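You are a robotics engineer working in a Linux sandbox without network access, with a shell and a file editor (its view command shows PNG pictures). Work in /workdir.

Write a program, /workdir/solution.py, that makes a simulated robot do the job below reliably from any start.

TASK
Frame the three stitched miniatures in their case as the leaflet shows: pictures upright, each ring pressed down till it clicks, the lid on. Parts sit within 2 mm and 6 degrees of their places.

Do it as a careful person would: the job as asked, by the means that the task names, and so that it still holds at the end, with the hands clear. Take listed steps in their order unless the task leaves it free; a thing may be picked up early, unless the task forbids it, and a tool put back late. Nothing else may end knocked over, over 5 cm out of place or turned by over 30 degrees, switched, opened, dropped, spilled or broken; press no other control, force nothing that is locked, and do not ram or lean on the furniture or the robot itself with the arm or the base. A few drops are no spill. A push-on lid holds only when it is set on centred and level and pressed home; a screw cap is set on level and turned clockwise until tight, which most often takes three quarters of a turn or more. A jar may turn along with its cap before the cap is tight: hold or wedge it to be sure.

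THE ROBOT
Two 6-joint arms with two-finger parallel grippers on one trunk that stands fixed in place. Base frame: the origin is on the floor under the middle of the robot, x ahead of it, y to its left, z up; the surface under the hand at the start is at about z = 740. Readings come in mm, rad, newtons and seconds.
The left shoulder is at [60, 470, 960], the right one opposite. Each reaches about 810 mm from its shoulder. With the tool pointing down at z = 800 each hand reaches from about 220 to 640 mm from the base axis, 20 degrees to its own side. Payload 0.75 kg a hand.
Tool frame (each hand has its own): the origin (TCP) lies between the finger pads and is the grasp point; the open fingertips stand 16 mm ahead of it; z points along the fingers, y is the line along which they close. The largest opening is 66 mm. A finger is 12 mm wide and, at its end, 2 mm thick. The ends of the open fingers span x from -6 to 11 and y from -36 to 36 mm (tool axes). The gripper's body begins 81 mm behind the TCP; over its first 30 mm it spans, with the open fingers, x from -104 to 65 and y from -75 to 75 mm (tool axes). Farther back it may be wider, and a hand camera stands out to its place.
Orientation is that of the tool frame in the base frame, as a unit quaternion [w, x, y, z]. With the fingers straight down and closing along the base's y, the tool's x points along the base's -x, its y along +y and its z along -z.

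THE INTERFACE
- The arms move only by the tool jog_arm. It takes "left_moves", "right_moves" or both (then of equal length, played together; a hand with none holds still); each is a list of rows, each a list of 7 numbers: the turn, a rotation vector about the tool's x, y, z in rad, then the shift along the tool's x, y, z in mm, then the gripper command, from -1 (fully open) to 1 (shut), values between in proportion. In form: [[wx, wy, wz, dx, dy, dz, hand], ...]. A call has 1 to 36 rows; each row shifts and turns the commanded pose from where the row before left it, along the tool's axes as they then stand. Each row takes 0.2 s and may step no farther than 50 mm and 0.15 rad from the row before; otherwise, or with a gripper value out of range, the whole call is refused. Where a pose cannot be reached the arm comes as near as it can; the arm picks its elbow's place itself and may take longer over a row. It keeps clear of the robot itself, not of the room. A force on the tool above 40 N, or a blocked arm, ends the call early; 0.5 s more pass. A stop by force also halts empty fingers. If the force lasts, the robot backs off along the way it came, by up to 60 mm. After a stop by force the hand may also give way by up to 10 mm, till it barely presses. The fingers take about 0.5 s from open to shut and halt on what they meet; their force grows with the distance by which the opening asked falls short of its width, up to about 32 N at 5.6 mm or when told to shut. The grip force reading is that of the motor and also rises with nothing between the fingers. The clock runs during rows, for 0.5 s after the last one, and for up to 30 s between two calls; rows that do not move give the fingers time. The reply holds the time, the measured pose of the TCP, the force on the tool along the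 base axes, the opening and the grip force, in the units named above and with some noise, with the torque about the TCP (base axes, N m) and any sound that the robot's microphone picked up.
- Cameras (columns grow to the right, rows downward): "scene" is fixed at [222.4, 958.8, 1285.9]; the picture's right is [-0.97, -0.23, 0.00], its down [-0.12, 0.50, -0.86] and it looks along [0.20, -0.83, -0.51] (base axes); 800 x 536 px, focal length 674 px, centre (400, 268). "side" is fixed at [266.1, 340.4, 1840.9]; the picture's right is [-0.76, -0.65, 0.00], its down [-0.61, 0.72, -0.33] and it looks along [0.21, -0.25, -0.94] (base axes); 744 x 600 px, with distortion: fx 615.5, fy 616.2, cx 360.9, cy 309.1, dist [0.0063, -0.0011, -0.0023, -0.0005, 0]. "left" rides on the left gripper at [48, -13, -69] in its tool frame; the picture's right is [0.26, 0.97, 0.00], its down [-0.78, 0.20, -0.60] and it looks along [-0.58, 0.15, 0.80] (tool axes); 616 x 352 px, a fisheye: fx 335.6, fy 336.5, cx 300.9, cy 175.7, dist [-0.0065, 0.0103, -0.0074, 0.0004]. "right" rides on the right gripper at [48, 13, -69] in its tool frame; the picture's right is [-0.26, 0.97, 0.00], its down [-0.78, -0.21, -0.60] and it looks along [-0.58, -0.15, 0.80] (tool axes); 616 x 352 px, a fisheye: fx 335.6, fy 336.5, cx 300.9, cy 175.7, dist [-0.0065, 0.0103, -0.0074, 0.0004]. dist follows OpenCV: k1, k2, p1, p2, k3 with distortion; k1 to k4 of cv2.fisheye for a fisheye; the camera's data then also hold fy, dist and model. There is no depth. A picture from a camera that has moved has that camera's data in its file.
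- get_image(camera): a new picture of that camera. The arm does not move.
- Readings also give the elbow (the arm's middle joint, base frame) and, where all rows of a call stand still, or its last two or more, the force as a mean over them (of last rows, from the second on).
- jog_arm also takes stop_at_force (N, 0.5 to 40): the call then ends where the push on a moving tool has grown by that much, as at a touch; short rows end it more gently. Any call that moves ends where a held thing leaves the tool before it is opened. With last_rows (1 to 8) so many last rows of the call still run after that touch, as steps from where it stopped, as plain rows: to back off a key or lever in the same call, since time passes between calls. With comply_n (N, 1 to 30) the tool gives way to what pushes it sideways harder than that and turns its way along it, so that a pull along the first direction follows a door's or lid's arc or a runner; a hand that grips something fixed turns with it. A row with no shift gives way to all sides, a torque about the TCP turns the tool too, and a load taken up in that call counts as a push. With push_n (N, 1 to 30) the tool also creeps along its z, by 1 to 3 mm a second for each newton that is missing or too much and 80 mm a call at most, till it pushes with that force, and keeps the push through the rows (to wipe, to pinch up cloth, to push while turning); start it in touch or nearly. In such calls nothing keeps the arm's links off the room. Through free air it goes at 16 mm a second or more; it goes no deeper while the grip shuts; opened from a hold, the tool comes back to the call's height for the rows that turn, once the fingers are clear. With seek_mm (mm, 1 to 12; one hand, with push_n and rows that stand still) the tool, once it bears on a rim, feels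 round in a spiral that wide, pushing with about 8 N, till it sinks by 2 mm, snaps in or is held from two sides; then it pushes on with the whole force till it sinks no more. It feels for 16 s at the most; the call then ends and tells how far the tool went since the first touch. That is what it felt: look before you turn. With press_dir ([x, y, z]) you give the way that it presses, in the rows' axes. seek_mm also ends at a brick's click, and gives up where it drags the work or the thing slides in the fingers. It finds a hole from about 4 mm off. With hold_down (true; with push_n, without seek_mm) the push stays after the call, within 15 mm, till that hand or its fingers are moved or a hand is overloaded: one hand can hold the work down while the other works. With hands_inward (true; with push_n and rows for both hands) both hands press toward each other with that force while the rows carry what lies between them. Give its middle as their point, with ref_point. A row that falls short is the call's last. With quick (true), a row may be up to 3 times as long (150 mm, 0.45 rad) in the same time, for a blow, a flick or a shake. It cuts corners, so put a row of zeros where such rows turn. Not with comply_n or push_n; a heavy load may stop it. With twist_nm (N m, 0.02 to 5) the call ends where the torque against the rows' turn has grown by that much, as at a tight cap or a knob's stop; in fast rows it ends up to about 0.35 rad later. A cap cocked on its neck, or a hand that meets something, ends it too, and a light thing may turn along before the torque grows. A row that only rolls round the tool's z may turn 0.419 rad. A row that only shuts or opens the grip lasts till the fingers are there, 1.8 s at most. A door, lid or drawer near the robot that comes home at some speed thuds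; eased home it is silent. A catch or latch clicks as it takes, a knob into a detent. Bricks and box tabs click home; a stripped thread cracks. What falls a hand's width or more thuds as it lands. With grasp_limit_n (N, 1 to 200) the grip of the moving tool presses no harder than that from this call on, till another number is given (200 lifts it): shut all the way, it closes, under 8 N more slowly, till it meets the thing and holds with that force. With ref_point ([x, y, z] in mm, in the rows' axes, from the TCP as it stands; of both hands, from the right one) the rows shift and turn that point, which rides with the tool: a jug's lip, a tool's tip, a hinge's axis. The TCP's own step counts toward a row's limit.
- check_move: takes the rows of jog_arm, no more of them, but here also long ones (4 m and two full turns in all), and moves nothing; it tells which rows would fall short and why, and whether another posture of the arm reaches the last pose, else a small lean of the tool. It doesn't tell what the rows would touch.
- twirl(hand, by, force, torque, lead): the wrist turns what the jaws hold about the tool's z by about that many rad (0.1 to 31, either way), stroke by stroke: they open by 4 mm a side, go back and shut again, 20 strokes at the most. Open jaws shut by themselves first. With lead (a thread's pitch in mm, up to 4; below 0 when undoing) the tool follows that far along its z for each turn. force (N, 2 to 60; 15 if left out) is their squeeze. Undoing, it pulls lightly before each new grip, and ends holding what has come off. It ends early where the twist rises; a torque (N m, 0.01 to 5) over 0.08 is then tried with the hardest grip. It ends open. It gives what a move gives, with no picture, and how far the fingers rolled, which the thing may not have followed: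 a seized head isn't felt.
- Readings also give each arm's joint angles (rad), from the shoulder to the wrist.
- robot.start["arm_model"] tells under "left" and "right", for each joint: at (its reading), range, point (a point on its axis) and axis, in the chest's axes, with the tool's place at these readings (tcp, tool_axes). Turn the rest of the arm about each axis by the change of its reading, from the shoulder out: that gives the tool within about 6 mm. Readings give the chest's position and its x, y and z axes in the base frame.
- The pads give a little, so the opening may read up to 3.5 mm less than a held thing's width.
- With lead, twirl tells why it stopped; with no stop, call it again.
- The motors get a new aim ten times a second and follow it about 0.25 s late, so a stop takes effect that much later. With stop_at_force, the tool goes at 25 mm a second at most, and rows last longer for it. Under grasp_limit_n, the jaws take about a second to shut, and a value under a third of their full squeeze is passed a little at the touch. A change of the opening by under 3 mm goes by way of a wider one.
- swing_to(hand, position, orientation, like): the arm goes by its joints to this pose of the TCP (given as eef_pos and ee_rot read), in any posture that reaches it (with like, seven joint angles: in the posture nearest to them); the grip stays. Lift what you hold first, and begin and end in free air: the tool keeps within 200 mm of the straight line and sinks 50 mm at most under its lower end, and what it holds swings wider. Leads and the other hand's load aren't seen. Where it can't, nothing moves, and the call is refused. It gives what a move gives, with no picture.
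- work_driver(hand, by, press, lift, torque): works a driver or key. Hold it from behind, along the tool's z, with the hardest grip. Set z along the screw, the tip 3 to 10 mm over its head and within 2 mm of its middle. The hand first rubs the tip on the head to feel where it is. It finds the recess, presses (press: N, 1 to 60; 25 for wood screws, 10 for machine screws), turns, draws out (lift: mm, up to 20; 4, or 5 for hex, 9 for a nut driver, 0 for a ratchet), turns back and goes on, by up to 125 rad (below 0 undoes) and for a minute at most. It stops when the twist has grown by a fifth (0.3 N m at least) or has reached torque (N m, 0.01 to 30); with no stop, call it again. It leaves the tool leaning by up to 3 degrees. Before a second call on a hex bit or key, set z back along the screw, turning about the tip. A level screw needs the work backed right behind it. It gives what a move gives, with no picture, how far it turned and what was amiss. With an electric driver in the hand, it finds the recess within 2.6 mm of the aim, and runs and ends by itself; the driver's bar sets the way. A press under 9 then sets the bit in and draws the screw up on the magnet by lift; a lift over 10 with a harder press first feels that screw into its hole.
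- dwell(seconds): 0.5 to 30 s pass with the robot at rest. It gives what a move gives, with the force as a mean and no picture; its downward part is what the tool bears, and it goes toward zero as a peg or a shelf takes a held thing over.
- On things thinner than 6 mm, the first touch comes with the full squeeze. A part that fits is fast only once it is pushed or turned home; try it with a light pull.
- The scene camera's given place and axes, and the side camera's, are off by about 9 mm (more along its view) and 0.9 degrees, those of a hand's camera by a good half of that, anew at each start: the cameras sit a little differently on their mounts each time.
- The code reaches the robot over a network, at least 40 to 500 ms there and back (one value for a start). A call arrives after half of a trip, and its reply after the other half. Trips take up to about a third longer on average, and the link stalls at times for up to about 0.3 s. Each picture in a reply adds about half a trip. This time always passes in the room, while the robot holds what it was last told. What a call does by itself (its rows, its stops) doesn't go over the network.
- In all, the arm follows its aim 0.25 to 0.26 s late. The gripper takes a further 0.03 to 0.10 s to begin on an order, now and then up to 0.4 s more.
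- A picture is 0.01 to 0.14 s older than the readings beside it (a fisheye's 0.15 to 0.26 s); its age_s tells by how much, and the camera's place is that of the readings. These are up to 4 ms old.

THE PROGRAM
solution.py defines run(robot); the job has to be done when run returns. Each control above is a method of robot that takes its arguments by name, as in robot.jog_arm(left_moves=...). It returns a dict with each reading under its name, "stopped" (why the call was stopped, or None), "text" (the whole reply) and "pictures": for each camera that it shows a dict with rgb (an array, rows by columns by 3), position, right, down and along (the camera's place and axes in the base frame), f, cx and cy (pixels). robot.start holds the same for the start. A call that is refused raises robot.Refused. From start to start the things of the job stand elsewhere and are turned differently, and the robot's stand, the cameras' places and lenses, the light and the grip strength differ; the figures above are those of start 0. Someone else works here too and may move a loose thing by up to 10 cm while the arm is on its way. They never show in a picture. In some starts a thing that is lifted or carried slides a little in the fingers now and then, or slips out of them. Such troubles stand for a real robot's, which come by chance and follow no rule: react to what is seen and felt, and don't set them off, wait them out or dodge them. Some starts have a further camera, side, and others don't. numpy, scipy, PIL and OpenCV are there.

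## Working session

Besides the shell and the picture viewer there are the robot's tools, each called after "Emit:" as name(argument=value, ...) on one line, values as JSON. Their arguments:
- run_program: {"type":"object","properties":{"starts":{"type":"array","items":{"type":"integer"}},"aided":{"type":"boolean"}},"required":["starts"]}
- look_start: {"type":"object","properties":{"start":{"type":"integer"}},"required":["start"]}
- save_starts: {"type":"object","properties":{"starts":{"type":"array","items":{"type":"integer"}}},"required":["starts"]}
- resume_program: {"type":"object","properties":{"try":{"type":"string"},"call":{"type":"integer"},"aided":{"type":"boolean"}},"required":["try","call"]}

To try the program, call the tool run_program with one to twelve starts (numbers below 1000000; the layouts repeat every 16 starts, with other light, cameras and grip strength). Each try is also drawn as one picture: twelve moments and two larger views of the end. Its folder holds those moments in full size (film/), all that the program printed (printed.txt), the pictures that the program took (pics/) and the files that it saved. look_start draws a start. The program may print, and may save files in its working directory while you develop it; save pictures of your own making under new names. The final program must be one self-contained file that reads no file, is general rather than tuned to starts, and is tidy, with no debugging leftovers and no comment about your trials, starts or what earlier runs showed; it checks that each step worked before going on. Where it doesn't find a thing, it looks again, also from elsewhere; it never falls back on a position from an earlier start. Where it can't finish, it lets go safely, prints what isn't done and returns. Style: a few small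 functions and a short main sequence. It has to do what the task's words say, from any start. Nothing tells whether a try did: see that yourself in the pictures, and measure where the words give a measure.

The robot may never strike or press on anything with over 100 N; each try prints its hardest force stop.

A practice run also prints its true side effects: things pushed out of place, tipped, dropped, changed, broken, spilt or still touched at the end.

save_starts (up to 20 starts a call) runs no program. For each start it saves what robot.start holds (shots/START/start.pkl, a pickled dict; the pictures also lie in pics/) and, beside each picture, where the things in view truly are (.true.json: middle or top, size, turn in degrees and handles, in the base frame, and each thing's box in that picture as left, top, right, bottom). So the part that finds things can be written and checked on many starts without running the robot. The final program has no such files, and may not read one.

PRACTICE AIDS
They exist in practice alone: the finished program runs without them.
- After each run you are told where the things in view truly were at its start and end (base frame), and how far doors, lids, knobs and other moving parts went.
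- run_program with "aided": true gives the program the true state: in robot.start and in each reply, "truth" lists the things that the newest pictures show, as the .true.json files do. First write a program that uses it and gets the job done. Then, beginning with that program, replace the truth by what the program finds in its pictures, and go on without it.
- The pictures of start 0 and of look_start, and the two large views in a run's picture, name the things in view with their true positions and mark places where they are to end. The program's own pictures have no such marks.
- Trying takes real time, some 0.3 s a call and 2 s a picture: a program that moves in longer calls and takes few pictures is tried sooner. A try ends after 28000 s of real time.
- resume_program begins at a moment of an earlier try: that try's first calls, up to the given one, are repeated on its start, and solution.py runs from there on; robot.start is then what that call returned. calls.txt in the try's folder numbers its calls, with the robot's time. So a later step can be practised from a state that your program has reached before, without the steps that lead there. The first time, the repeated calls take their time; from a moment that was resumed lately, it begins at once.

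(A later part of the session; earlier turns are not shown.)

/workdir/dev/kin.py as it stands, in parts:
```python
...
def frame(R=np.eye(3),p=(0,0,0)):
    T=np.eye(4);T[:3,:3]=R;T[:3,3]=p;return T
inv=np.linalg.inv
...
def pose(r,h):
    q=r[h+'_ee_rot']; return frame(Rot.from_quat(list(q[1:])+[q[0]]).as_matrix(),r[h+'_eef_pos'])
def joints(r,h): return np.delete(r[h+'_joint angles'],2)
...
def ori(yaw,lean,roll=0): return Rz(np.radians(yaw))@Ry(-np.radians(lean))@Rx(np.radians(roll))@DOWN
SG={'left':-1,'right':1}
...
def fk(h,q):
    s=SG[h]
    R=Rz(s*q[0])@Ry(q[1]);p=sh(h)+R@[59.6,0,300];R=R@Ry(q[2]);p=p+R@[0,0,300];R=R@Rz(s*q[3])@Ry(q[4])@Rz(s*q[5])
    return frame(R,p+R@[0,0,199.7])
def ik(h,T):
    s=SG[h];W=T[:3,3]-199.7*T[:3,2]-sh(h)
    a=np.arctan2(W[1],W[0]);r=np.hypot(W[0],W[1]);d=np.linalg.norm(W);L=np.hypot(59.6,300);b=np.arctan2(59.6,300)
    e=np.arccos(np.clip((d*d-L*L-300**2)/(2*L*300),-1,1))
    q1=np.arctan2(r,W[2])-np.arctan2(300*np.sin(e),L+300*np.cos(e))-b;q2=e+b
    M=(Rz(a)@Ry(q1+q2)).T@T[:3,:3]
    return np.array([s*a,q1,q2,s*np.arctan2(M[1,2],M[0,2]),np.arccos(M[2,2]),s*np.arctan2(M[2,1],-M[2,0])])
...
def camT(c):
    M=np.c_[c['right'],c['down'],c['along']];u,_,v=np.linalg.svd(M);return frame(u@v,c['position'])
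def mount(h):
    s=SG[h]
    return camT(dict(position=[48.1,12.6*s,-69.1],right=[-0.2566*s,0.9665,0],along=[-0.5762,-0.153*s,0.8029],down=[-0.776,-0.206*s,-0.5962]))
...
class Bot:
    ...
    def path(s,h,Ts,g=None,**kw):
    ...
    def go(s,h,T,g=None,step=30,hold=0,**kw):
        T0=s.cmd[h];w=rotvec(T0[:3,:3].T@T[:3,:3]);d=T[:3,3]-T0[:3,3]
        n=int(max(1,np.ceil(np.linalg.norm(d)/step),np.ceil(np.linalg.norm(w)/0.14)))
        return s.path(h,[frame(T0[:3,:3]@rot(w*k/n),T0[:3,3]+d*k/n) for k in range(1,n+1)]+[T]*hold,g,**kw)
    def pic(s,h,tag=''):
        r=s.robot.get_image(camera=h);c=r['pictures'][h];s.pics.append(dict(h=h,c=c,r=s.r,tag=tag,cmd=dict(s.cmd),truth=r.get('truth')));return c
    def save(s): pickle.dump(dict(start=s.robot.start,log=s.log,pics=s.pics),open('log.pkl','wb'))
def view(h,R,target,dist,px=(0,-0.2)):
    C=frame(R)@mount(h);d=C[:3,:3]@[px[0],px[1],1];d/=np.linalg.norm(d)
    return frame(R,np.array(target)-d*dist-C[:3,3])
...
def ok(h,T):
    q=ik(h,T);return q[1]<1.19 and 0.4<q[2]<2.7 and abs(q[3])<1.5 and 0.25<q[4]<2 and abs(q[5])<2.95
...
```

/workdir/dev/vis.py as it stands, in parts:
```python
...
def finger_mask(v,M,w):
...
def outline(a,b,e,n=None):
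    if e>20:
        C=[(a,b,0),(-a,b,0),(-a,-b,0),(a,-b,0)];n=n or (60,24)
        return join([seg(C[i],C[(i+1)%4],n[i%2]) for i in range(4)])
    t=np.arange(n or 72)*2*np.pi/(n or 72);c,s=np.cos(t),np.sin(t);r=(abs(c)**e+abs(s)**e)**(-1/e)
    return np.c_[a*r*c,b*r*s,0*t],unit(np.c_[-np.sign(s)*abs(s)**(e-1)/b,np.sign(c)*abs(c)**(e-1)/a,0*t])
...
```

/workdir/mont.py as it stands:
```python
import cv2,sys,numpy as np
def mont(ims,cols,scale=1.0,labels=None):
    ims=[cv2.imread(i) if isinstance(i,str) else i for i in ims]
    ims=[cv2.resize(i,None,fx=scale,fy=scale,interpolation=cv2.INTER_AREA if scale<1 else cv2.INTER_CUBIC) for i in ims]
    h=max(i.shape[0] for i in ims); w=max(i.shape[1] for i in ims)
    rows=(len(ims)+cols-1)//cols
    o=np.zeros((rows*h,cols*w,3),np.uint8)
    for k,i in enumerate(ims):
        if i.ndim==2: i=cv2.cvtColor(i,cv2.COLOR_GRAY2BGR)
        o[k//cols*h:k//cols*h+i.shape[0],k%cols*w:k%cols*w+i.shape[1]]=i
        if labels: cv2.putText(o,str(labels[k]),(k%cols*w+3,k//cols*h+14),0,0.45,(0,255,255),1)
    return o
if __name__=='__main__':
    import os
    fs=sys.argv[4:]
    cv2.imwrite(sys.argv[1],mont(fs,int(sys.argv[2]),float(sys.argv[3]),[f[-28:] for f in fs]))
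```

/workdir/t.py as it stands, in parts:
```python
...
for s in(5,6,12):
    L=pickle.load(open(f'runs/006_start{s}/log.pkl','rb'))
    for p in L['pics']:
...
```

View /workdir/v/a.jpg

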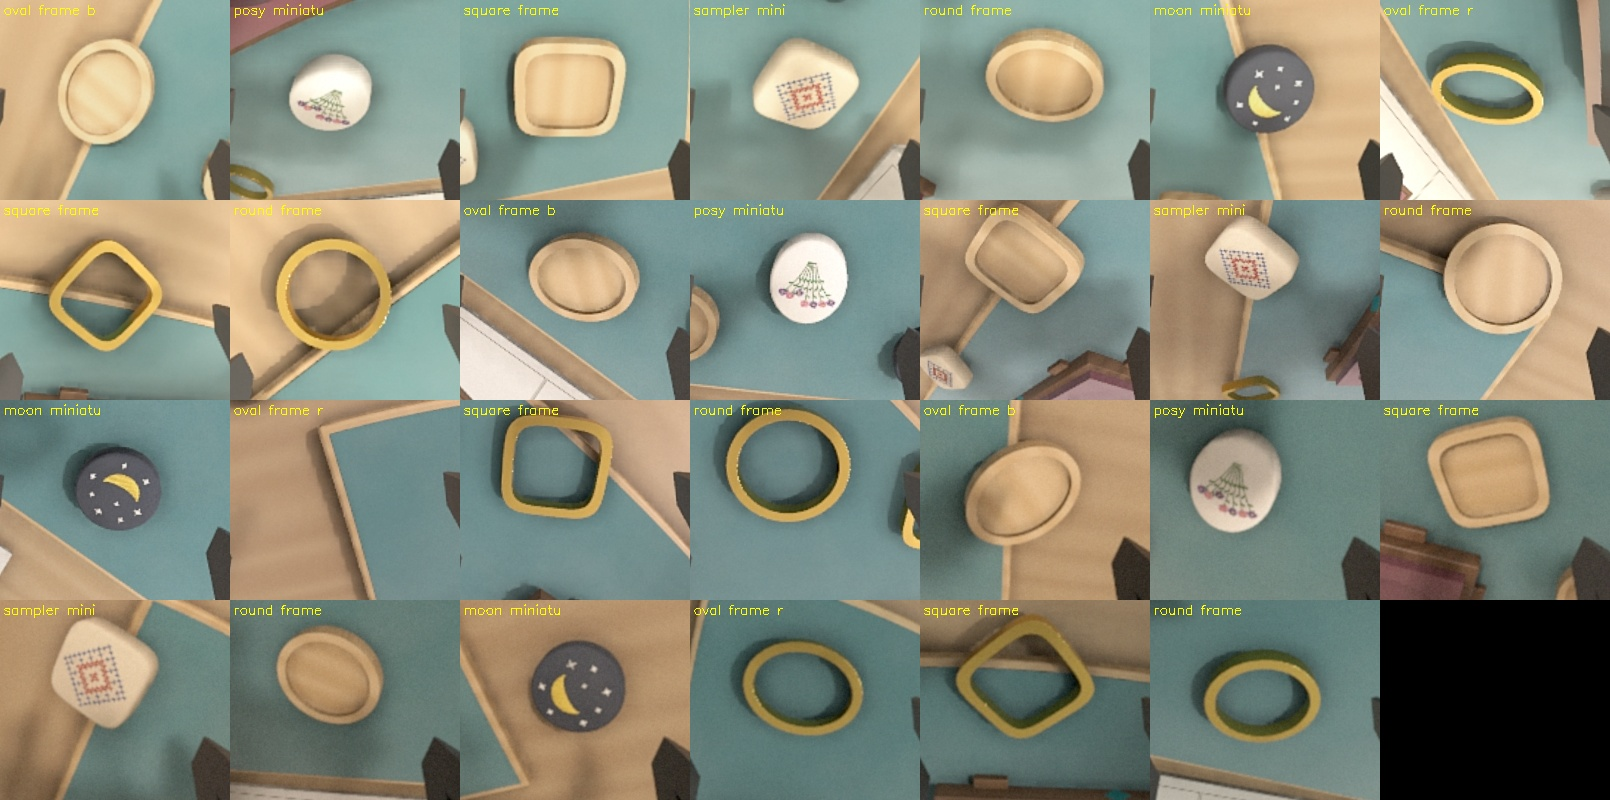

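View /workdir/v/b.jpg

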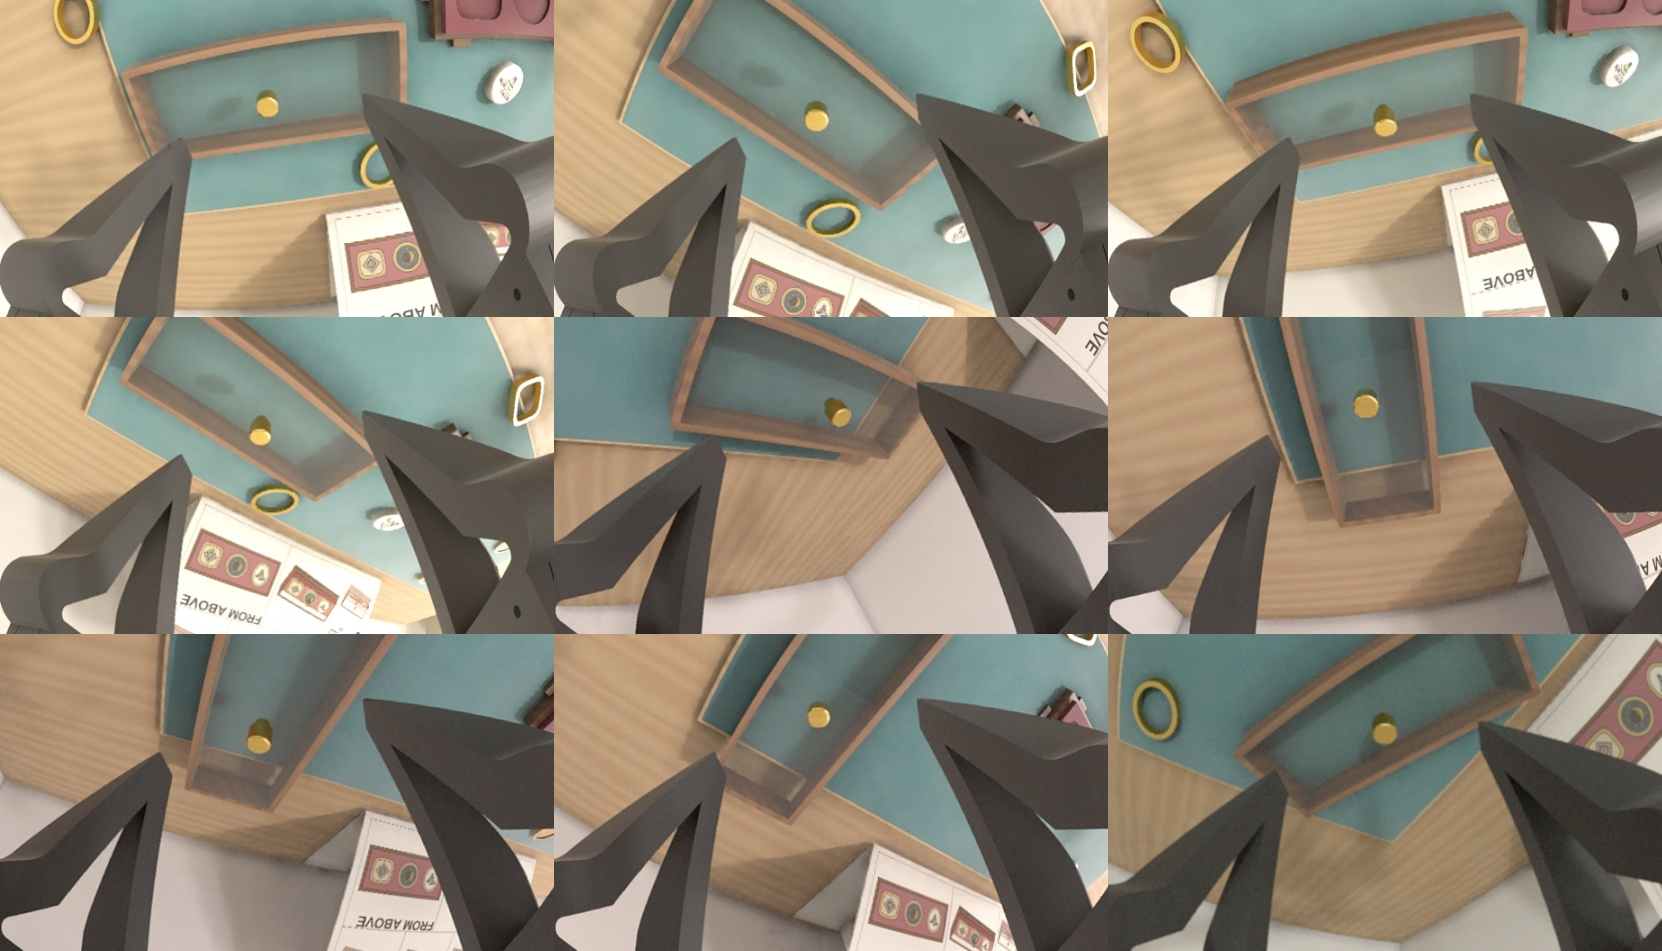

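```bash
cd /workdir && cp solution.py exp6.py && cat > solution.py <<'E'
import sys; sys.path.insert(0,'/workdir/dev')
from kin import *
def run(robot):
    b=Bot(robot); tr={t['name']:t for t in robot.start['truth']};out=[]
    rng=np.random.default_rng(int(tr['case lid']['centre'][0]))
    park={h:frame(ori(0,0),[350,-350*SG[h],950]) for h in SG}
    for h in SG: b.go(h,park[h])
    D=np.array([12,-45,-40,25,-25,25])/1000
    for h in SG:
      for n,amp in((1,0.8),(2,1),(4,1),(8,1),(3,1.7),(6,1.7)):
        T=frame(ori(SG[h]*rng.choice([0,45,80]),rng.uniform(5,20)),[500,-rng.uniform(110,180)*SG[h],850]);q=ik(h,T)
        b.go(h,T);off=np.zeros(6)
        for k in range(5):
            b.path(h,[fk(h,q+off+D*amp*a) for a in [.33,.66,1,1,*np.linspace(1,0,n+1)[1:],0]])
            out.append(np.r_[n,amp,k,pose(b.r,h)[:3,3]-T[:3,3],(joints(b.r,h)-q)*1000,off*1000,(ik(h,pose(b.r,h))-q)*1000])
            if k<3: off+=(q-ik(h,pose(b.r,h)))*(1 if k==0 else 0.7)
      b.go(h,park[h])
    h='left';c=tr['miniature case']['centre']
    for dy in(-130,0):
        h='right' if c[1]+dy<0 else 'left'
        T=view(h,ori(SG[h]*15,25),[c[0]+265,c[1]+dy,800],190,(0,-0.2));print(T[:3,3],ok(h,T))
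        b.go(h,T,hold=3);b.pic(h);b.go(h,park[h])
    np.save('out.npy',out);b.save()
E
```

```text
(no output)
```

Emit:
run_program(starts=[0,7], aided=true)

```text
start 0: the program ran to its end; ended at 199 s after 82 calls; force stops 0; side effects: none; picture: runs/007_start0/film.png
truly, at the start (base frame, mm): oval frame back middle [384.0, 430.0, 753.0], turned -49.0 degrees; posy miniature middle [518.0, 520.0, 746.0], turned -6.0 degrees; square frame back middle [586.0, 344.0, 753.0], turned 0.0 degrees; sampler miniature middle [465.0, 406.0, 755.0], turned 14.0 degrees; round frame back middle [640.0, 207.0, 753.0], turned 107.0 degrees; moon miniature middle [665.0, 320.0, 755.0], turned -108.0 degrees; case lid middle [574.0, -290.0, 773.0], turned -174.0 degrees; oval frame ring middle [391.0, -325.0, 750.0], turned 30.0 degrees; square frame ring middle [392.0, 59.0, 753.0], turned 15.0 degrees; round frame ring middle [666.0, -182.0, 753.0], turned -4.0 degrees; miniature case middle [500.0, 80.0, 758.0], turned -90.0 degrees; teal project board middle [540.0, 80.0, 747.0], turned -90.0 degrees
truly, at the end (base frame, mm): oval frame back middle [384.0, 430.0, 753.0], turned -49.0 degrees; posy miniature middle [518.0, 520.0, 746.0], turned -6.0 degrees; square frame back middle [586.0, 344.0, 753.0], turned 0.0 degrees; sampler miniature middle [465.0, 406.0, 755.0], turned 14.0 degrees; round frame back middle [640.0, 207.0, 753.0], turned 107.0 degrees; moon miniature middle [665.0, 320.0, 755.0], turned -108.0 degrees; case lid middle [574.0, -290.0, 773.0], turned -174.0 degrees; oval frame ring middle [391.0, -325.0, 750.0], turned 30.0 degrees; square frame ring middle [392.0, 59.0, 753.0], turned 15.0 degrees; round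 frame ring middle [666.0, -182.0, 753.0], turned -4.0 degrees; miniature case middle [500.0, 80.0, 758.0], turned -90.0 degrees
[694.39 -60.4  880.25] False
[694.39  90.4  880.25] False

start 7: the program ran to its end; ended at 188 s after 82 calls; force stops 1, the hardest at 40 N; side effects: none; picture: runs/007_start7/film.png
truly, at the start (base frame, mm): oval frame back middle [389.0, 382.0, 750.0], turned -58.0 degrees; posy miniature middle [391.0, 158.0, 755.0], turned 97.0 degrees; square frame back middle [363.0, 297.0, 750.0], turned 178.0 degrees; sampler miniature middle [621.0, 120.0, 755.0], turned -30.0 degrees; round frame back middle [635.0, 348.0, 753.0], turned 70.0 degrees; moon miniature middle [570.0, 453.0, 746.0], turned 41.0 degrees; case lid middle [626.0, -117.0, 773.0], turned -77.0 degrees; oval frame ring middle [388.0, -52.0, 753.0], turned -136.0 degrees; square frame ring middle [492.0, -404.0, 753.0], turned -15.0 degrees; round frame ring middle [500.0, -289.0, 753.0], turned 20.0 degrees; miniature case middle [500.0, -20.0, 758.0], turned -90.0 degrees; teal project board middle [540.0, -20.0, 747.0], turned -90.0 degrees
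truly, at the end (base frame, mm): oval frame back middle [389.0, 382.0, 750.0], turned -58.0 degrees; posy miniature middle [391.0, 158.0, 755.0], turned 97.0 degrees; square frame back middle [363.0, 297.0, 750.0], turned 178.0 degrees; sampler miniature middle [621.0, 120.0, 755.0], turned -30.0 degrees; round frame back middle [635.0, 348.0, 753.0], turned 70.0 degrees; moon miniature middle [570.0, 453.0, 746.0], turned 41.0 degrees; case lid middle [623.0, -119.0, 773.0], turned -78.0 degrees; oval frame ring middle [388.0, -52.0, 753.0], turned -136.0 degrees; square frame ring middle [492.0, -404.0, 753.0], turned -15.0 degrees; round frame ring middle [500.0, -289.0, 753.0], turned 20.0 degrees; miniature case middle [500.0, -20.0, 758.0], turned -90.0 degrees
[ 694.39 -160.4   880.25] False
STOP stopped in row 3 (right hand): the force on the tool passed its limit at 40 N (the readings are from after the stop); the commanded pose is now the measured one
[694.39 -30.4  880.25] False
```

```bash
cd /workdir && python3 - <<'E'
import numpy as np
np.set_printoptions(precision=1,suppress=True,linewidth=200)
A=np.array([np.load(f'runs/007_start{s}/out.npy') for s in(0,7)]).reshape(4,6,5,-1)
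for i in range(6):
    print(A[0,i,0,:2],'rms xyz by iter',[np.sqrt((A[:,i,k,3:6]**2).mean(0)).round(1).tolist() for k in range(5)],'off',A[:,i,4,12:18].mean(0),A[:,i,4,12:18].std(0),'repeat',np.sqrt(((A[:,i,4,3:6]-A[:,i,3,3:6])**2).mean(0)))
d=(A[...,6:12]-A[...,18:24]).reshape(-1,6);print(d.mean(0),d.std(0))
E
python3 mont.py v/a.jpg 2 1.3 runs/007_start*/pics/*.png; ls runs/007_start0/pics
```

```text
[1.  0.8] rms xyz by iter [[1.5, 3.3, 5.4], [0.9, 0.3, 0.6], [0.8, 0.4, 0.5], [0.6, 0.6, 0.6], [0.3, 0.7, 0.7]] off [-1.1  4.8  9.4 -6.1 -0.2 -1.3] [1.3 1.6 2.2 7.1 1.4 5.2] repeat [0.8 0.6 1. ]
[2. 1.] rms xyz by iter [[1.7, 3.4, 4.9], [1.3, 1.2, 1.3], [0.5, 0.7, 1.0], [0.6, 0.8, 0.5], [0.3, 0.7, 0.9]] off [-2.2  4.7  8.2 -4.9  0.7 -0.9] [1.2 1.2 1.  5.3 1.5 3.9] repeat [0.7 0.5 0.6]
[4. 1.] rms xyz by iter [[1.5, 3.3, 6.0], [1.2, 0.7, 0.7], [0.7, 0.5, 1.0], [0.8, 0.5, 0.7], [0.7, 0.5, 0.8]] off [-2.1  3.5 12.1 -3.5 -4.3 -2.1] [0.3 1.8 1.9 5.6 1.2 1.1] repeat [0.6 0.8 0.3]
[8. 1.] rms xyz by iter [[2.1, 3.5, 5.2], [0.6, 0.7, 0.6], [0.9, 0.3, 0.9], [0.8, 0.4, 1.2], [1.0, 1.1, 1.2]] off [-1.6  2.3 11.7 -6.7 -4.   2. ] [0.5 2.3 3.7 5.5 2.3 1.8] repeat [1.  0.9 1.6]
[3.  1.7] rms xyz by iter [[1.1, 3.3, 5.0], [1.1, 0.7, 1.7], [0.8, 0.3, 0.9], [0.2, 0.6, 0.9], [0.5, 0.4, 1.1]] off [-2.1  4.4  9.6 -4.2 -2.3 -1.7] [0.8 2.  6.1 5.5 5.  3.9] repeat [0.4 0.7 0.6]
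[6.  1.7] rms xyz by iter [[1.8, 3.9, 5.7], [1.4, 0.8, 1.3], [1.0, 0.6, 0.9], [0.7, 0.5, 0.6], [0.6, 0.6, 1.0]] off [-2.   3.9 10.5 -5.2 -2.8 -1.1] [0.4 1.3 4.5 5.  3.7 2.3] repeat [0.6 0.9 0.8]
[ 0.1  0.3 -0.7  0.1  1.1 -1. ] [0.7 0.8 1.4 1.4 1.6 1.6]
000_left.json
000_left.png
000_right.json
000_right.png
000_scene.json
000_scene.png
000_side.json
000_side.png
104_right.json
104_right.png
108_left.json
108_left.png
```

```bash
cd /workdir && python3 - <<'E'
from mont import *
import glob
ims=[cv2.imread(f)[::-1,::-1] for f in sorted(glob.glob('runs/007_start*/pics/1*right.png'))]
cv2.imwrite('v/a.jpg',mont(ims,2,1.4))
E
```

```text
(no output)
```

View /workdir/v/a.jpg

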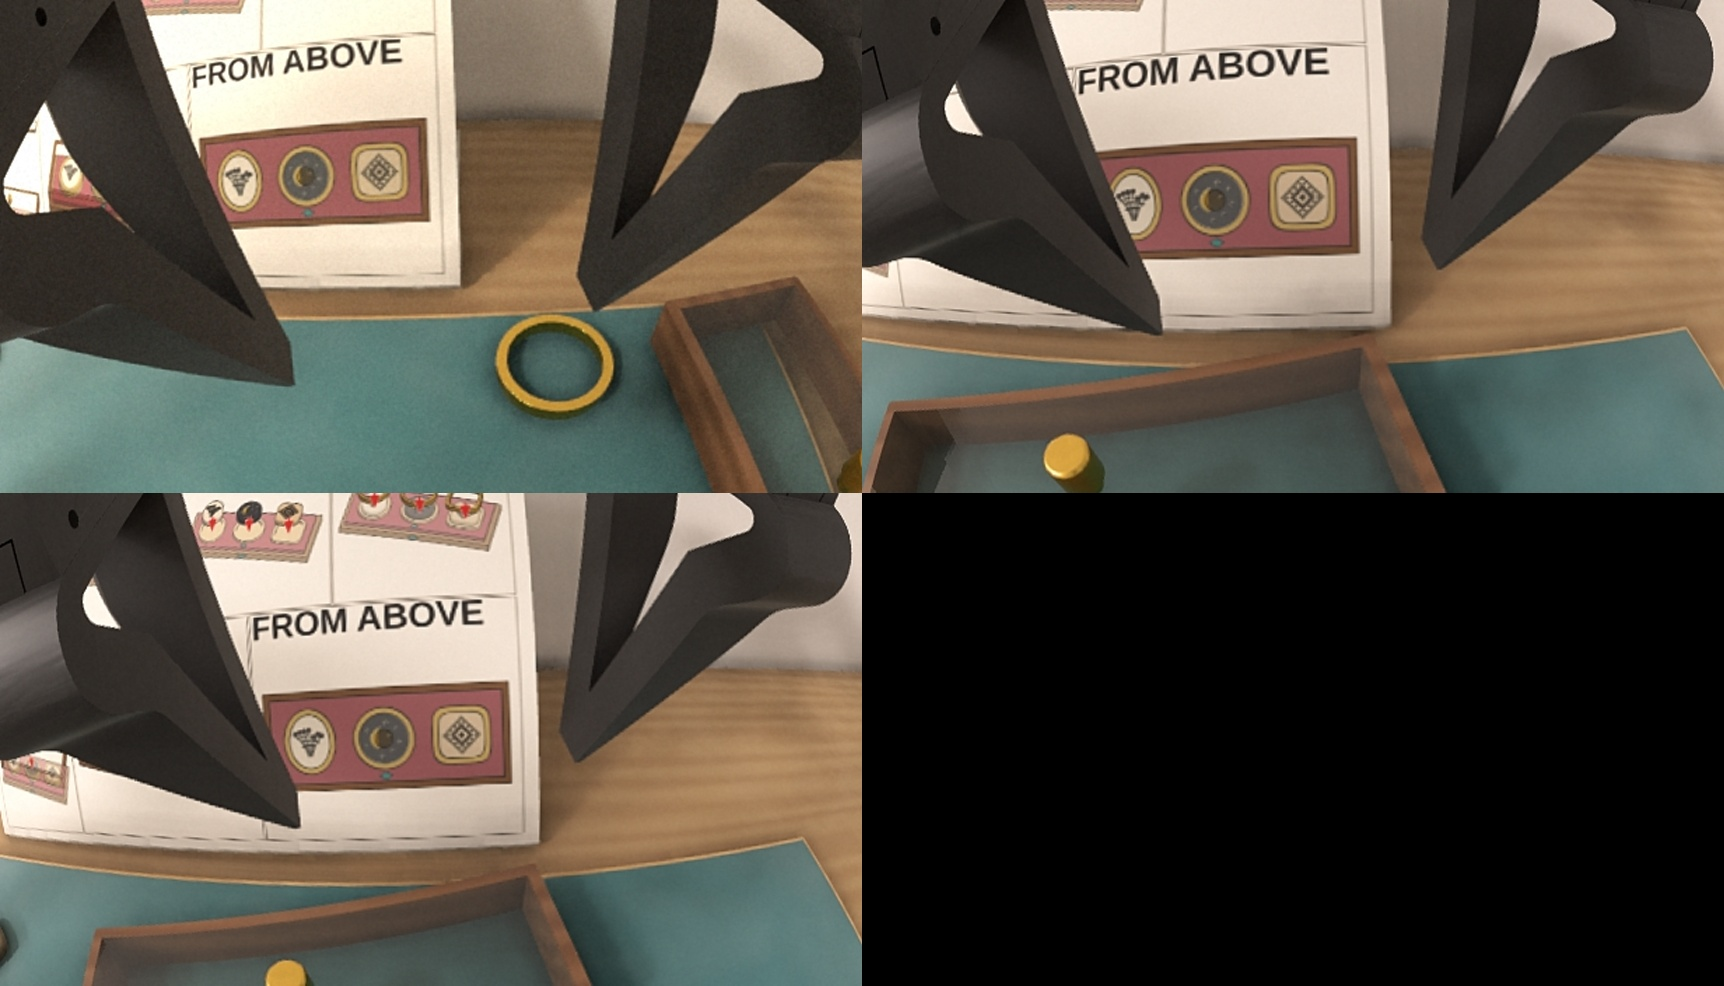

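```bash
mkdir -p /workdir/src && cd /workdir && cat > src/a_base.py <<'E'
"""Frames three stitched miniatures in their case and puts the lid on.

Poses are 4x4 matrices in mm. They are given in the case's frame unless named otherwise: its
origin lies on the mat under the middle of the case, x points away from the robot (the way
that is "up" in the pictures), y to the left and z up. A part's origin is the middle of its
underside. Things are located by fitting their edges in the hand cameras' pictures.
"""
from itertools import product

import cv2
import numpy as np
from numpy.linalg import inv, norm
from scipy.ndimage import gaussian_filter1d
from scipy.optimize import least_squares, linprog
from scipy.spatial.transform import Rotation

DEG = np.pi / 180


class Setback(Exception):
    """A step did not work out, and has to be looked at afresh."""


# ---------------------------------------------------------------- geometry

def pose(*vector):
    """The pose of a shift (x, y, z) and a rotation vector."""
    matrix = np.eye(4)
    matrix[:3, 3] = vector[:3]
    if len(vector) > 3:
        matrix[:3, :3] = cv2.Rodrigues(np.array(vector[3:], float))[0]
    return matrix


def shift(x=0, y=0, z=0):
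    return pose(x, y, z)


def turn(x=0, y=0, z=0):
    return pose(0, 0, 0, x, y, z)


def vector_of(matrix):
    return np.r_[matrix[:3, 3], Rotation.from_matrix(matrix[:3, :3]).as_rotvec()]


def apply(matrix, points):
    return np.asarray(points) @ matrix[:3, :3].T + matrix[:3, 3]


def unit(v):
    return v / (norm(v, axis=-1, keepdims=True) + 1e-12)


def yaw_of(matrix):
    return np.arctan2(matrix[1, 0] - matrix[0, 1], matrix[0, 0] + matrix[1, 1])


def tilt_of(matrix):
    return np.arccos(np.clip(matrix[2, 2], -1, 1))


def blend(a, b, share):
    return a @ pose(*share * vector_of(inv(a) @ b))


def line(a, b, gap=2.4):
    """Points along a straight edge; like all edges, rows of a place and a direction."""
    a, b = np.array(a, float), np.array(b, float)
    count = max(2, round(norm(b - a) / gap))
    points = a + np.outer((np.arange(count) + 0.5) / count, b - a)
    return np.c_[points, np.tile(unit(b - a), (count, 1))]


def facing(edges, eye):
    """Those edges of an outline whose outer wall is turned toward the eye."""
    return edges[(np.cross(edges[:, 3:], [0, 0, 1]) * unit(eye - edges[:, :3])).sum(1) > 0.12]


def seen_at(edges, eye, z):
    """Where the lines of sight to the edges pass the height z."""
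    points = edges[:, :3]
    return points + (eye - points) * (z - points[:, 2:]) / (eye[2] - points[:, 2:])


class Outline:
    """A superellipse with half sizes a and b; without a power, a rectangle."""

    def __init__(self, a, b, power=None, x=0, y=0):
        self.half, self.power, self.middle = np.array([a, b], float), power, np.array([x, y])

    def grown(self, by):
        return Outline(*(self.half + by), self.power, *self.middle)

    def holds(self, points):
        return norm((points[..., :2] - self.middle) / self.half, self.power or np.inf, -1) < 1

    def edges(self, z=0, count=72):
        if not self.power:
            ends = [[*self.middle + self.half * s, z] for s in ((1, 1), (-1, 1), (-1, -1), (1, -1))]
            return np.vstack([line(ends[i - 1], ends[i]) for i in range(4)])
        angles = np.arange(count) * 2 * np.pi / count
        ways = np.c_[np.cos(angles), np.sin(angles)]
        points = self.middle + self.half * ways / norm(ways, self.power, 1)[:, None]
        out = unit(np.sign(ways) * abs(ways) ** (self.power - 1) / self.half)
        return np.c_[points, 0 * angles + z, -out[:, 1], out[:, 0], 0 * angles]

    def hollow(self, top, floor, eye):
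        """The edges that show of a hollow with this outline."""
        low = self.edges(floor)
        return np.vstack([self.edges(top), low[self.grown(-1.2).holds(seen_at(low, eye, top))]])


# ---------------------------------------------------------------- pictures

def sample(image, pixels):
    flat = pixels.reshape(-1, 2).astype(np.float32)
    table = np.pad(flat, ((0, 1024 - len(flat) % 1024), (0, 0))).reshape(-1, 1024, 2)
    values = cv2.remap(image, table, None, cv2.INTER_LINEAR, borderMode=cv2.BORDER_REPLICATE)
    channels = image.shape[2:]
    return values.reshape(-1, *channels)[:len(flat)].reshape(*pixels.shape[:-1], *channels)


def opponent(rgb):
    """Brightness and two colour differences."""
    return rgb @ np.array([[1 / 3, 1 / 3, 1 / 3], [1, -1, 0], [0, 0.8, -0.8]], np.float32).T


def edge_maps(image, blur=1.3):
    """How clearly an edge passes each pixel, for 12 directions across the edge."""
    smooth = cv2.GaussianBlur(image, (0, 0), blur)
    light = cv2.GaussianBlur(image[..., 0], (0, 0), 4) + 25
    gx, gy = cv2.Sobel(smooth, -1, 1, 0) / 8, cv2.Sobel(smooth, -1, 0, 1) / 8
    xx, xy, yy = [(a * b).sum(2) / light ** 2 for a, b in ((gx, gx), (gx, gy), (gy, gy))]
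    energy, maps = xx + yy + 1e-9, []
    for angle in np.arange(12) * np.pi / 12:
        c, s = float(np.cos(angle)), float(np.sin(angle))
        share = np.square((xx * c * c + 2 * xy * c * s + yy * s * s) / energy)
        maps.append(cv2.GaussianBlur(share * share * energy / (energy + 0.02 ** 2), (0, 0), 1))
    return np.array(maps)


class View:
    """A fisheye picture, the camera's pose and the pixels that nothing hides."""

    def __init__(self, picture, camera):
        self.camera, self.dist = camera, [*picture["dist"][::-1], 1]
        self.focal = np.array([picture["f"], picture["fy"]])
        self.centre = np.array([picture["cx"], picture["cy"]])
        self.rgb = picture["rgb"].astype(np.float32)
        self.image, self.maps, self.faint = opponent(self.rgb), None, 0.03
        self.clear = np.pad(np.ones(np.array(self.rgb.shape[:2]) - 6, np.float32), 3)

    def pixels(self, points):
        local = apply(inv(self.camera), points)
        angle = np.arctan2(norm(local[..., :2], axis=-1), local[..., 2])
        bent = angle * np.polyval(self.dist, np.minimum(angle ** 2, 1.6))
        return self.centre + self.focal * unit(local[..., :2]) * bent[..., None]

    def rays(self, pixels):
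        flat = (np.asarray(pixels) - self.centre) / self.focal
        bent = norm(flat, axis=-1, keepdims=True)
        angle = bent / np.polyval(self.dist, bent ** 2)
        local = np.concatenate([unit(flat) * np.sin(angle), np.cos(angle)], -1)
        return local @ self.camera[:3, :3].T

    def shows(self, pixels):
        return sample(self.clear, pixels) > 0.99

    def hide(self, points):
        """Takes the picture of the convex body round these points out of use."""
        hull = cv2.convexHull(np.round(self.pixels(points)).astype(np.int32))
        cv2.fillConvexPoly(self.clear, hull, 0)
        cv2.polylines(self.clear, [hull], True, 0, 7)

    def trace(self, model, at):
        """The model's edges in sight: points, pixels, normals and the length each stands for."""
        edges = model(apply(inv(at), self.camera[:3, 3]))
        points = apply(at, edges[:, :3])
        pixels = self.pixels(points)
        along = unit(self.pixels(apply(at, edges[:, :3] + 0.2 * edges[:, 3:])) - pixels)
        length = np.minimum(norm(pixels - np.roll(pixels, 1, 0), axis=1), 4) / 4
        keep = self.shows(pixels)
        return points[keep], pixels[keep], (along[:, ::-1] * [-1, 1])[keep], length[keep]

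    def match(self, pixels, normals, doubt):
        """How far along each normal the likeliest edge lies, and how sure that is."""
        steps = np.arange(-np.ceil(2.5 * doubt) - 2, np.ceil(2.5 * doubt) + 2.1, 0.5)
        across = pixels[:, None] + steps[:, None] * normals[:, None]
        side = (normals[:, ::-1] * [1, -1])[:, None]
        profile = sum(sample(self.image, across + k * side) for k in (-1.5, 0, 1.5)) / 3
        slope = norm(gaussian_filter1d(profile, 1.4, axis=1, order=1), axis=2)
        slope = 2 * slope / (profile[..., 0].mean(1, keepdims=True) + 25)
        a, b, c = slope[:, :-2], slope[:, 1:-1], slope[:, 2:]
        peak = (b > a) & (b >= c) & self.shows(across[:, 1:-1])
        offset = steps[1:-1] + peak * 0.25 * (a - c) / np.minimum(a - 2 * b + c, -1e-9)
        weight = (peak * b ** 2 / (b ** 2 + self.faint ** 2)) ** 2
        weight = weight * np.exp(-0.5 * (offset / doubt) ** 2)
        best = np.arange(len(pixels)), weight.argmax(1)
        return offset[best], weight[best] ** 2 / (weight.sum(1) + 1e-6)

    def slide(self, model, at, reach):
        """Shifts a pose across the line of sight, by up to reach pixels, to its best match."""
        points, pixels, normals, length = self.trace(model, at)
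        if len(points) < 20:
            return at
        if self.maps is None:
            self.maps = edge_maps(self.image)
        some = np.diff(np.floor(np.cumsum(length) * min(1, 250 / length.sum())), prepend=0) > 0
        way = np.round(np.arctan2(*normals[some].T[::-1]) / np.pi * 12).astype(int) % 12
        moves = np.array(list(product(range(-reach, reach + 1, 2), repeat=2)))
        spots = np.round(pixels[some]).astype(int) + moves[:, None]
        x, y = np.moveaxis(np.clip(spots, 0, np.array(self.clear.shape[::-1]) - 1), -1, 0)
        best = moves[np.where(self.clear[y, x] > 0, self.maps[way, y, x], 0.2).sum(1).argmax()]
        before, after = self.rays([pixels.mean(0), pixels.mean(0) + best])
        return pose(*(after - before) * norm(points.mean(0) - self.camera[:3, 3])) @ at


class Fit:
    """The pose, near a guess, at which a model's edges lie on those in the views.

    leeway is the guess's likely error, in its own axes: shifts in mm, then turns in degrees.
    score is the share of the edges in sight that was found, and length their amount.
    """

    def __init__(self, views, model, guess, leeway, start=None, doubts=(5, 4, 3, 2, 1.5, 1, 1, 1)):
        self.pose = guess if start is None else start
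        prior = np.diag(1 / (np.array(leeway) * [1, 1, 1, DEG, DEG, DEG]) ** 2)
        for doubt in doubts:
            terms = [self.terms(view, model, doubt) for view in views]
            self.firmness, pull, found, self.length = map(sum, zip(*terms))
            self.score = found / (self.length + 3)
            pull = pull - prior @ vector_of(inv(guess) @ self.pose)
            self.pose = self.pose @ pose(*np.linalg.solve(self.firmness + prior, pull))

    def terms(self, view, model, doubt):
        points, pixels, normals, length = view.trace(model, self.pose)
        offset, sure = view.match(pixels, normals, doubt)
        slopes = np.transpose([((view.pixels(points + 0.1 * axis) - pixels) * normals).sum(1) * 10
                               for axis in self.pose[:3, :3].T])
        slopes = np.c_[slopes, np.cross(apply(inv(self.pose), points), slopes)]
        weighted = slopes.T * sure * length / doubt ** 2
        return weighted @ slopes, weighted @ offset, sure @ length, length.sum()


E
cat > dev/dbg.py <<'E'
import numpy as np, cv2, pickle, sys
sys.path.insert(0,'/workdir')
from mont import mont
np.set_printoptions(precision=2,suppress=True,linewidth=220)
def draw(v,items,scale=1,gamma=0.7,crop=None):
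    im=cv2.resize((255*(np.clip(v.rgb[...,::-1],0,255)/255)**gamma).astype(np.uint8),None,fx=scale,fy=scale,interpolation=cv2.INTER_CUBIC)
    for it in items:
        for x in v.trace(it[0],it[1])[1]:
            x=(x+0.5)*scale-0.5;cv2.circle(im,(int(x[0]*16),int(x[1]*16)),9,it[2] if len(it)>2 else(255,0,0),-1,cv2.LINE_AA,4)
    if crop:
        c=v.pixels(items[0][1][:3,3]+[0,0,5])*scale;im=cv2.getRectSubPix(im,(int(crop*scale),)*2,(round(c[0]),round(c[1])))
    return im
E
cat > geo.py <<'E'
import sys; sys.path[:0]=['dev','src']
from a_base import *
from dbg import *
import kin,vis
# generic bundle adjustment of shape parameters
def bundle(model,g0,sg,obs,lee,sigs=(3,2,2,1.5,1.5,1,1,1,1,1,1,1,1)):
    g=np.array(g0,float);n0=len(g)
    for sig in sigs:
        S=np.diag(1/np.array(sg,float)**2);b=S@(g0-g);back=[]
        for o in obs:
            v,T=o['v'],o['T'];eye=apply(inv(T),v.camera[:3,3]);E=model(g,eye,o)
            P=apply(T,E[:,:3]);k=v.shows(v.pixels(P));P,p,n,w0=v.trace(lambda e:E,T);r,w=v.match(p,n,sig);o['sc']=w@w0/w0.sum();o['rms']=np.sqrt(w@r**2/w.sum());w=w*w0/sig**2*4
            gg=np.transpose([((v.pixels(P+0.1*a)-p)*n).sum(1)*10 for a in T[:3,:3].T]);J=np.c_[gg,np.cross(E[k,:3],gg)];Jg=[]
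            for e in np.eye(n0):
                F=model(g+e*1e-5,eye,o);Jg.append(((F-E)[k,:3]*gg).sum(1)*1e5 if len(F)==len(E) and abs(F-E).max()<1e-3 else 0*r)
            Jg=np.transpose(Jg);pr=np.diag(1/(np.array(o.get('lee',lee))*[1,1,1,DEG,DEG,DEG])**2)
            A=J.T@(J*w[:,None])+pr;a=J.T@(w*r)-pr@vector_of(inv(o['T0'])@T);B=J.T@(Jg*w[:,None])
            S=S+Jg.T@(Jg*w[:,None])-B.T@inv(A)@B;b=b+Jg.T@(w*r)-B.T@inv(A)@a;back.append((A,a,B))
        d=np.linalg.solve(S,b);g+=d
        for o,(A,a,B) in zip(obs,back): o['T']=o['T']@pose(*np.linalg.solve(A,a-B@d))
    print(g,np.sqrt(np.diag(inv(S))),np.median([o['rms'] for o in obs]));print(np.array([o['sc'] for o in obs]));return g
def load(sel):
    obs=[]
    for s in(5,6,12):
        L=pickle.load(open(f'runs/006_start{s}/log.pkl','rb'));tr={t['name']:t for t in L['start']['truth']}
        for p in L['pics']:
            if sel(p['tag']) and not(s==6 and p['tag']=='oval frame ring'):
                t=tr[p['tag']];v=View(p['c'],kin.camT(p['c']));u=vis.View(p['c']);vis.finger_mask(u,kin.mount(p['h']),66);v.clear=cv2.erode(u.clear,np.ones((15,15)))
                h=8 if 'frame' in p['tag'] else 13 if 'mini' in p['tag'] else 49
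                T=pose(*t['centre'],0,0,(t['turn']+90)*DEG if 'turn' in t else (t['yaw']+90)*DEG)@shift(z=-h/2)
                obs.append(dict(v=v,T=T,T0=T,n=p['tag'],s=s,t=t))
    return obs
def init(model,g,obs):
    for o in obs:
        m=lambda e:model(g,e,o);v=o['v']
        o['T']=max((Fit([v],m,o['T0'],(15,15,10,8,8,5),v.slide(m,o['T0']@d,36)) for d in[np.eye(4),turn(.2),turn(-.2),turn(0,.2),turn(0,-.2),shift(z=8),shift(z=-8)]),key=lambda f:f.score).pose;v.maps=None
def outl(o,g,k=0):
    n=o['n'].split()[0]
    return Outline(g[0]+k,g[1]+k,2) if n in('oval','posy') else Outline(g[2]+k,g[2]+k,2) if n in('round','moon') else Outline(g[3]+k,g[3]+k,g[4])
def tray(g,eye,o):
    O=outl(o,g);return np.vstack([O.edges(g[5]),facing(O.edges(0),eye),O.grown(-g[6]).hollow(g[5],g[7],eye)])
if __name__=='__main__':
  ims=[]
  for kind,fl in(('back',5),('ring',0)):
    obs=load(lambda n:kind in n);g=np.array([28.5,23.5,26.5,25,4.3,8,4.3,fl]);init(tray,g,obs)
    g=bundle(tray,g,[1,1,1e-3,1,1,2,2,2],obs,(15,15,10,8,8,5))
    ims+=[draw(o['v'],[(lambda e:tray(g,e,o),o['T'])],2,crop=140) for o in obs[1::2]]
  cv2.imwrite('v/a.jpg',mont(ims,6))
E
python3 -c "
import json;print(json.load(open('/workdir/shots/0/pics/000_scene.true.json'))[:2] if isinstance(json.load(open('/workdir/shots/0/pics/000_scene.true.json')),list) else open('/workdir/shots/0/pics/000_scene.true.json').read()[:600])"; python3 geo.py
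```

```text
{"time_s": 0.0, "things": [{"name": "oval frame back", "centre": [384.0, 430.0, 753.0], "size": [47.0, 57.0, 8.0], "yaw": -49.0, "tilt": 0, "foot_top_z": [749.0, 757.0], "box": [345, 408, 396, 446]}, {"name": "posy miniature", "centre": [518.0, 520.0, 746.0], "size": [37.0, 47.0, 13.0], "yaw": -6.0, "tilt": 0, "foot_top_z": [740.0, 753.0], "box": [203, 451, 245, 493]}, {"name": "square frame back", "centre": [586.0, 344.0, 753.0], "size": [50.0, 50.0, 8.0], "yaw": 0.0, "tilt": 0, "foot_top_z": [749.0, 757.0], "box": [212, 340, 260, 371]}, {"name": "sampler miniature", "centre": [465.0, 406.0, 
[28.69 23.78 26.5  24.28  4.36  7.55  4.62  4.66] [0.14 0.12 0.   0.1  0.03 0.05 0.02 0.05] 0.17211076468438416
[0.78 0.81 0.88 0.85 0.85 0.85 0.83 0.82 0.86 0.86 0.81 0.84 0.79 0.77 0.85 0.83 0.84 0.85]
[28.05 22.93 26.5  24.43  4.37  7.45  4.73 -0.02] [0.12 0.13 0.   0.09 0.03 0.05 0.01 0.05] 0.20638675034694065
[0.91 0.91 0.85 0.84 0.87 0.88 0.83 0.92 0.89 0.88 0.84 0.9  0.83 0.87 0.88 0.9 ]
```

View /workdir/v/a.jpg

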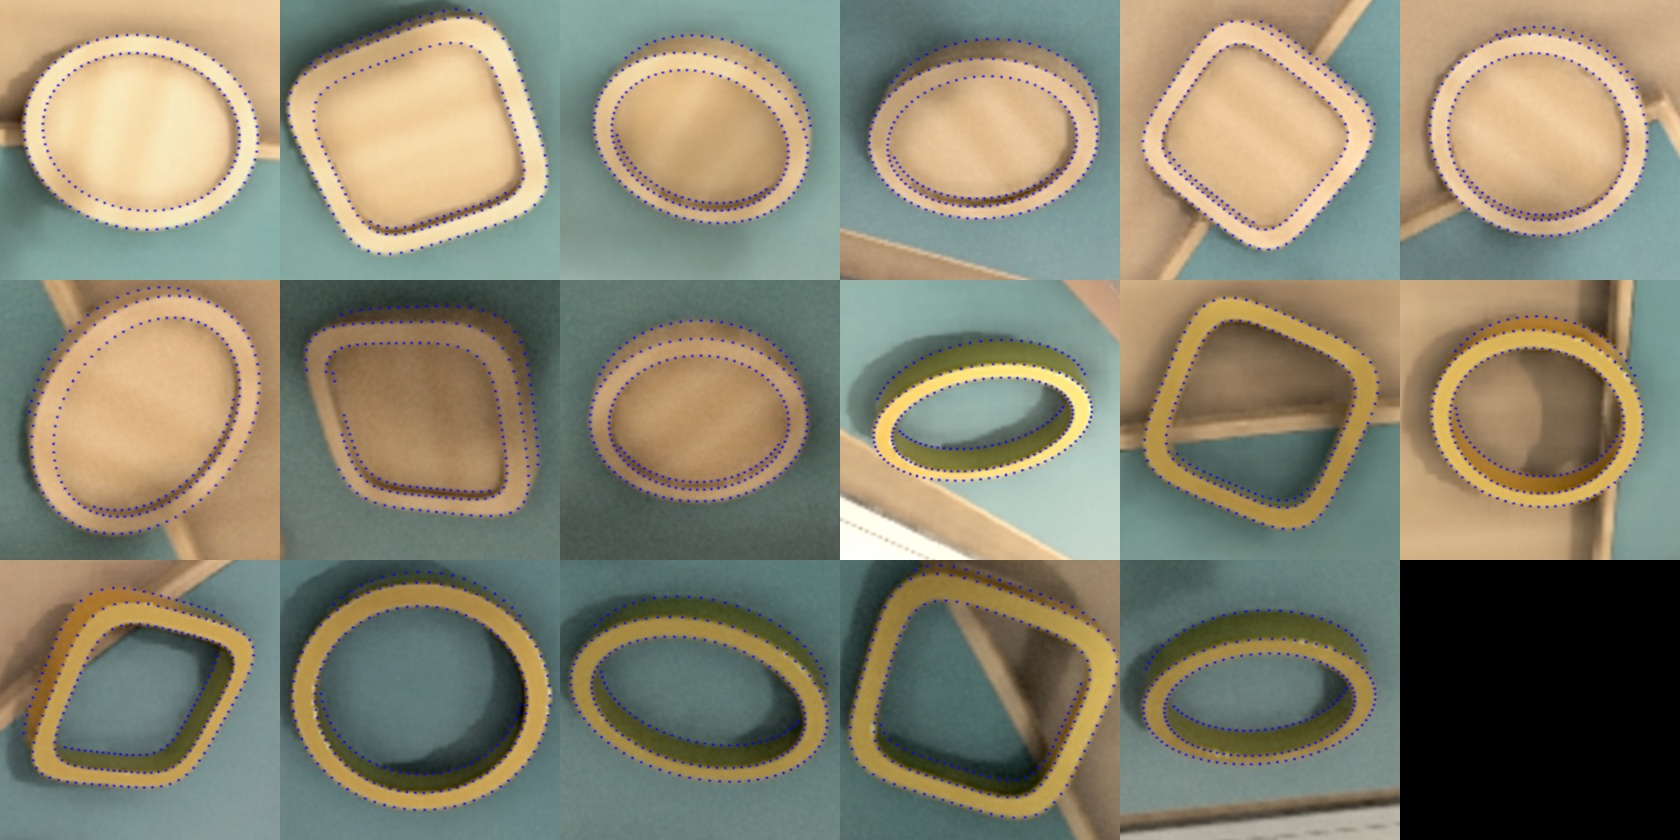

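```bash
cd /workdir && cat > geo2.py <<'E'
from geo import *
def mini(g,eye,o):
    O=outl(o,g);E=O.edges(0);top,rw,rh=g[5:8]
    out=np.cross(E[:,3:],[0,0,1]);C=E[:,:3]-rw*out+[0,0,top-rh];d=eye-C
    a=np.arctan2(-(d*out).sum(1)*rh,d[:,2]*rw)+np.arcsin(1/np.hypot((d*out).sum(1)/rw,d[:,2]/rh))*-1
    P=C+out*rw*np.cos(a)[:,None]+np.outer(np.sin(a),[0,0,rh])
    return np.c_[np.where(a[:,None]>0,P,E[:,:3]),E[:,3:]]
def lid(g,eye,o):
    a,b,h,w,kr,kh=g;O=Outline(a,b);K=Outline(kr,kr,2);I=O.grown(-w)
    return np.vstack([O.edges(h),facing(O.edges(0),eye),I.hollow(h,0,eye),K.edges(kh,24),facing(K.edges(h,24),eye)])
if __name__=='__main__':
    obs=load(lambda n:n.endswith('miniature'));g=np.array([23.5,18.5,21.5,19.75,4,12,4,4]);init(mini,g,obs)
    for o in obs: o['lee']=(15,15,10,2,2,2) if o['t']['tilt']<2 else(15,15,10,9,9,3)
    g=bundle(mini,g,[1e-3,1,1e-3,1e-3,1,2,2,2],obs,0)
    ims=[draw(o['v'],[(lambda e:mini(g,e,o),o['T'])],2.5,crop=112,gamma=1) for o in obs]
    cv2.imwrite('v/a.jpg',mont(ims,6));pickle.dump(obs,open('dev/minis.pkl','wb'))
    obs=load(lambda n:'lid' in n);g=np.array([44.5,110.5,33,5,8,49]);init(lid,g,obs)
    g=bundle(lid,g,[1,1e-3,4,2,2,2],obs,(15,15,10,8,8,5),(6,5,5,4,4,3,3,3,2,2,1.5,1,1,1,1))
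    cv2.imwrite('v/b.jpg',mont([draw(o['v'],[(lambda e:lid(g,e,o),o['T'])],1.4) for o in obs[::3]],2))
E
python3 geo2.py
```

```text
[23.5  18.58 21.5  19.75  4.35 12.    3.57  2.47] [0.   0.08 0.   0.   0.05 0.58 1.76 0.53] 0.17464403036571866
[0.88 0.87 0.93 0.92 0.9  0.88 0.95 0.95 0.91 0.77 0.79 0.95 0.93 0.95 0.87 0.89 0.9  0.9 ]
[ 44.67 110.5   27.52   6.01   7.62  47.45] [0.02 0.   0.05 0.01 0.03 0.09] 0.2531725318538427
[0.86 0.62 0.86 0.57 0.77 0.77 0.7  0.78 0.75 0.67 0.69 0.56]
```

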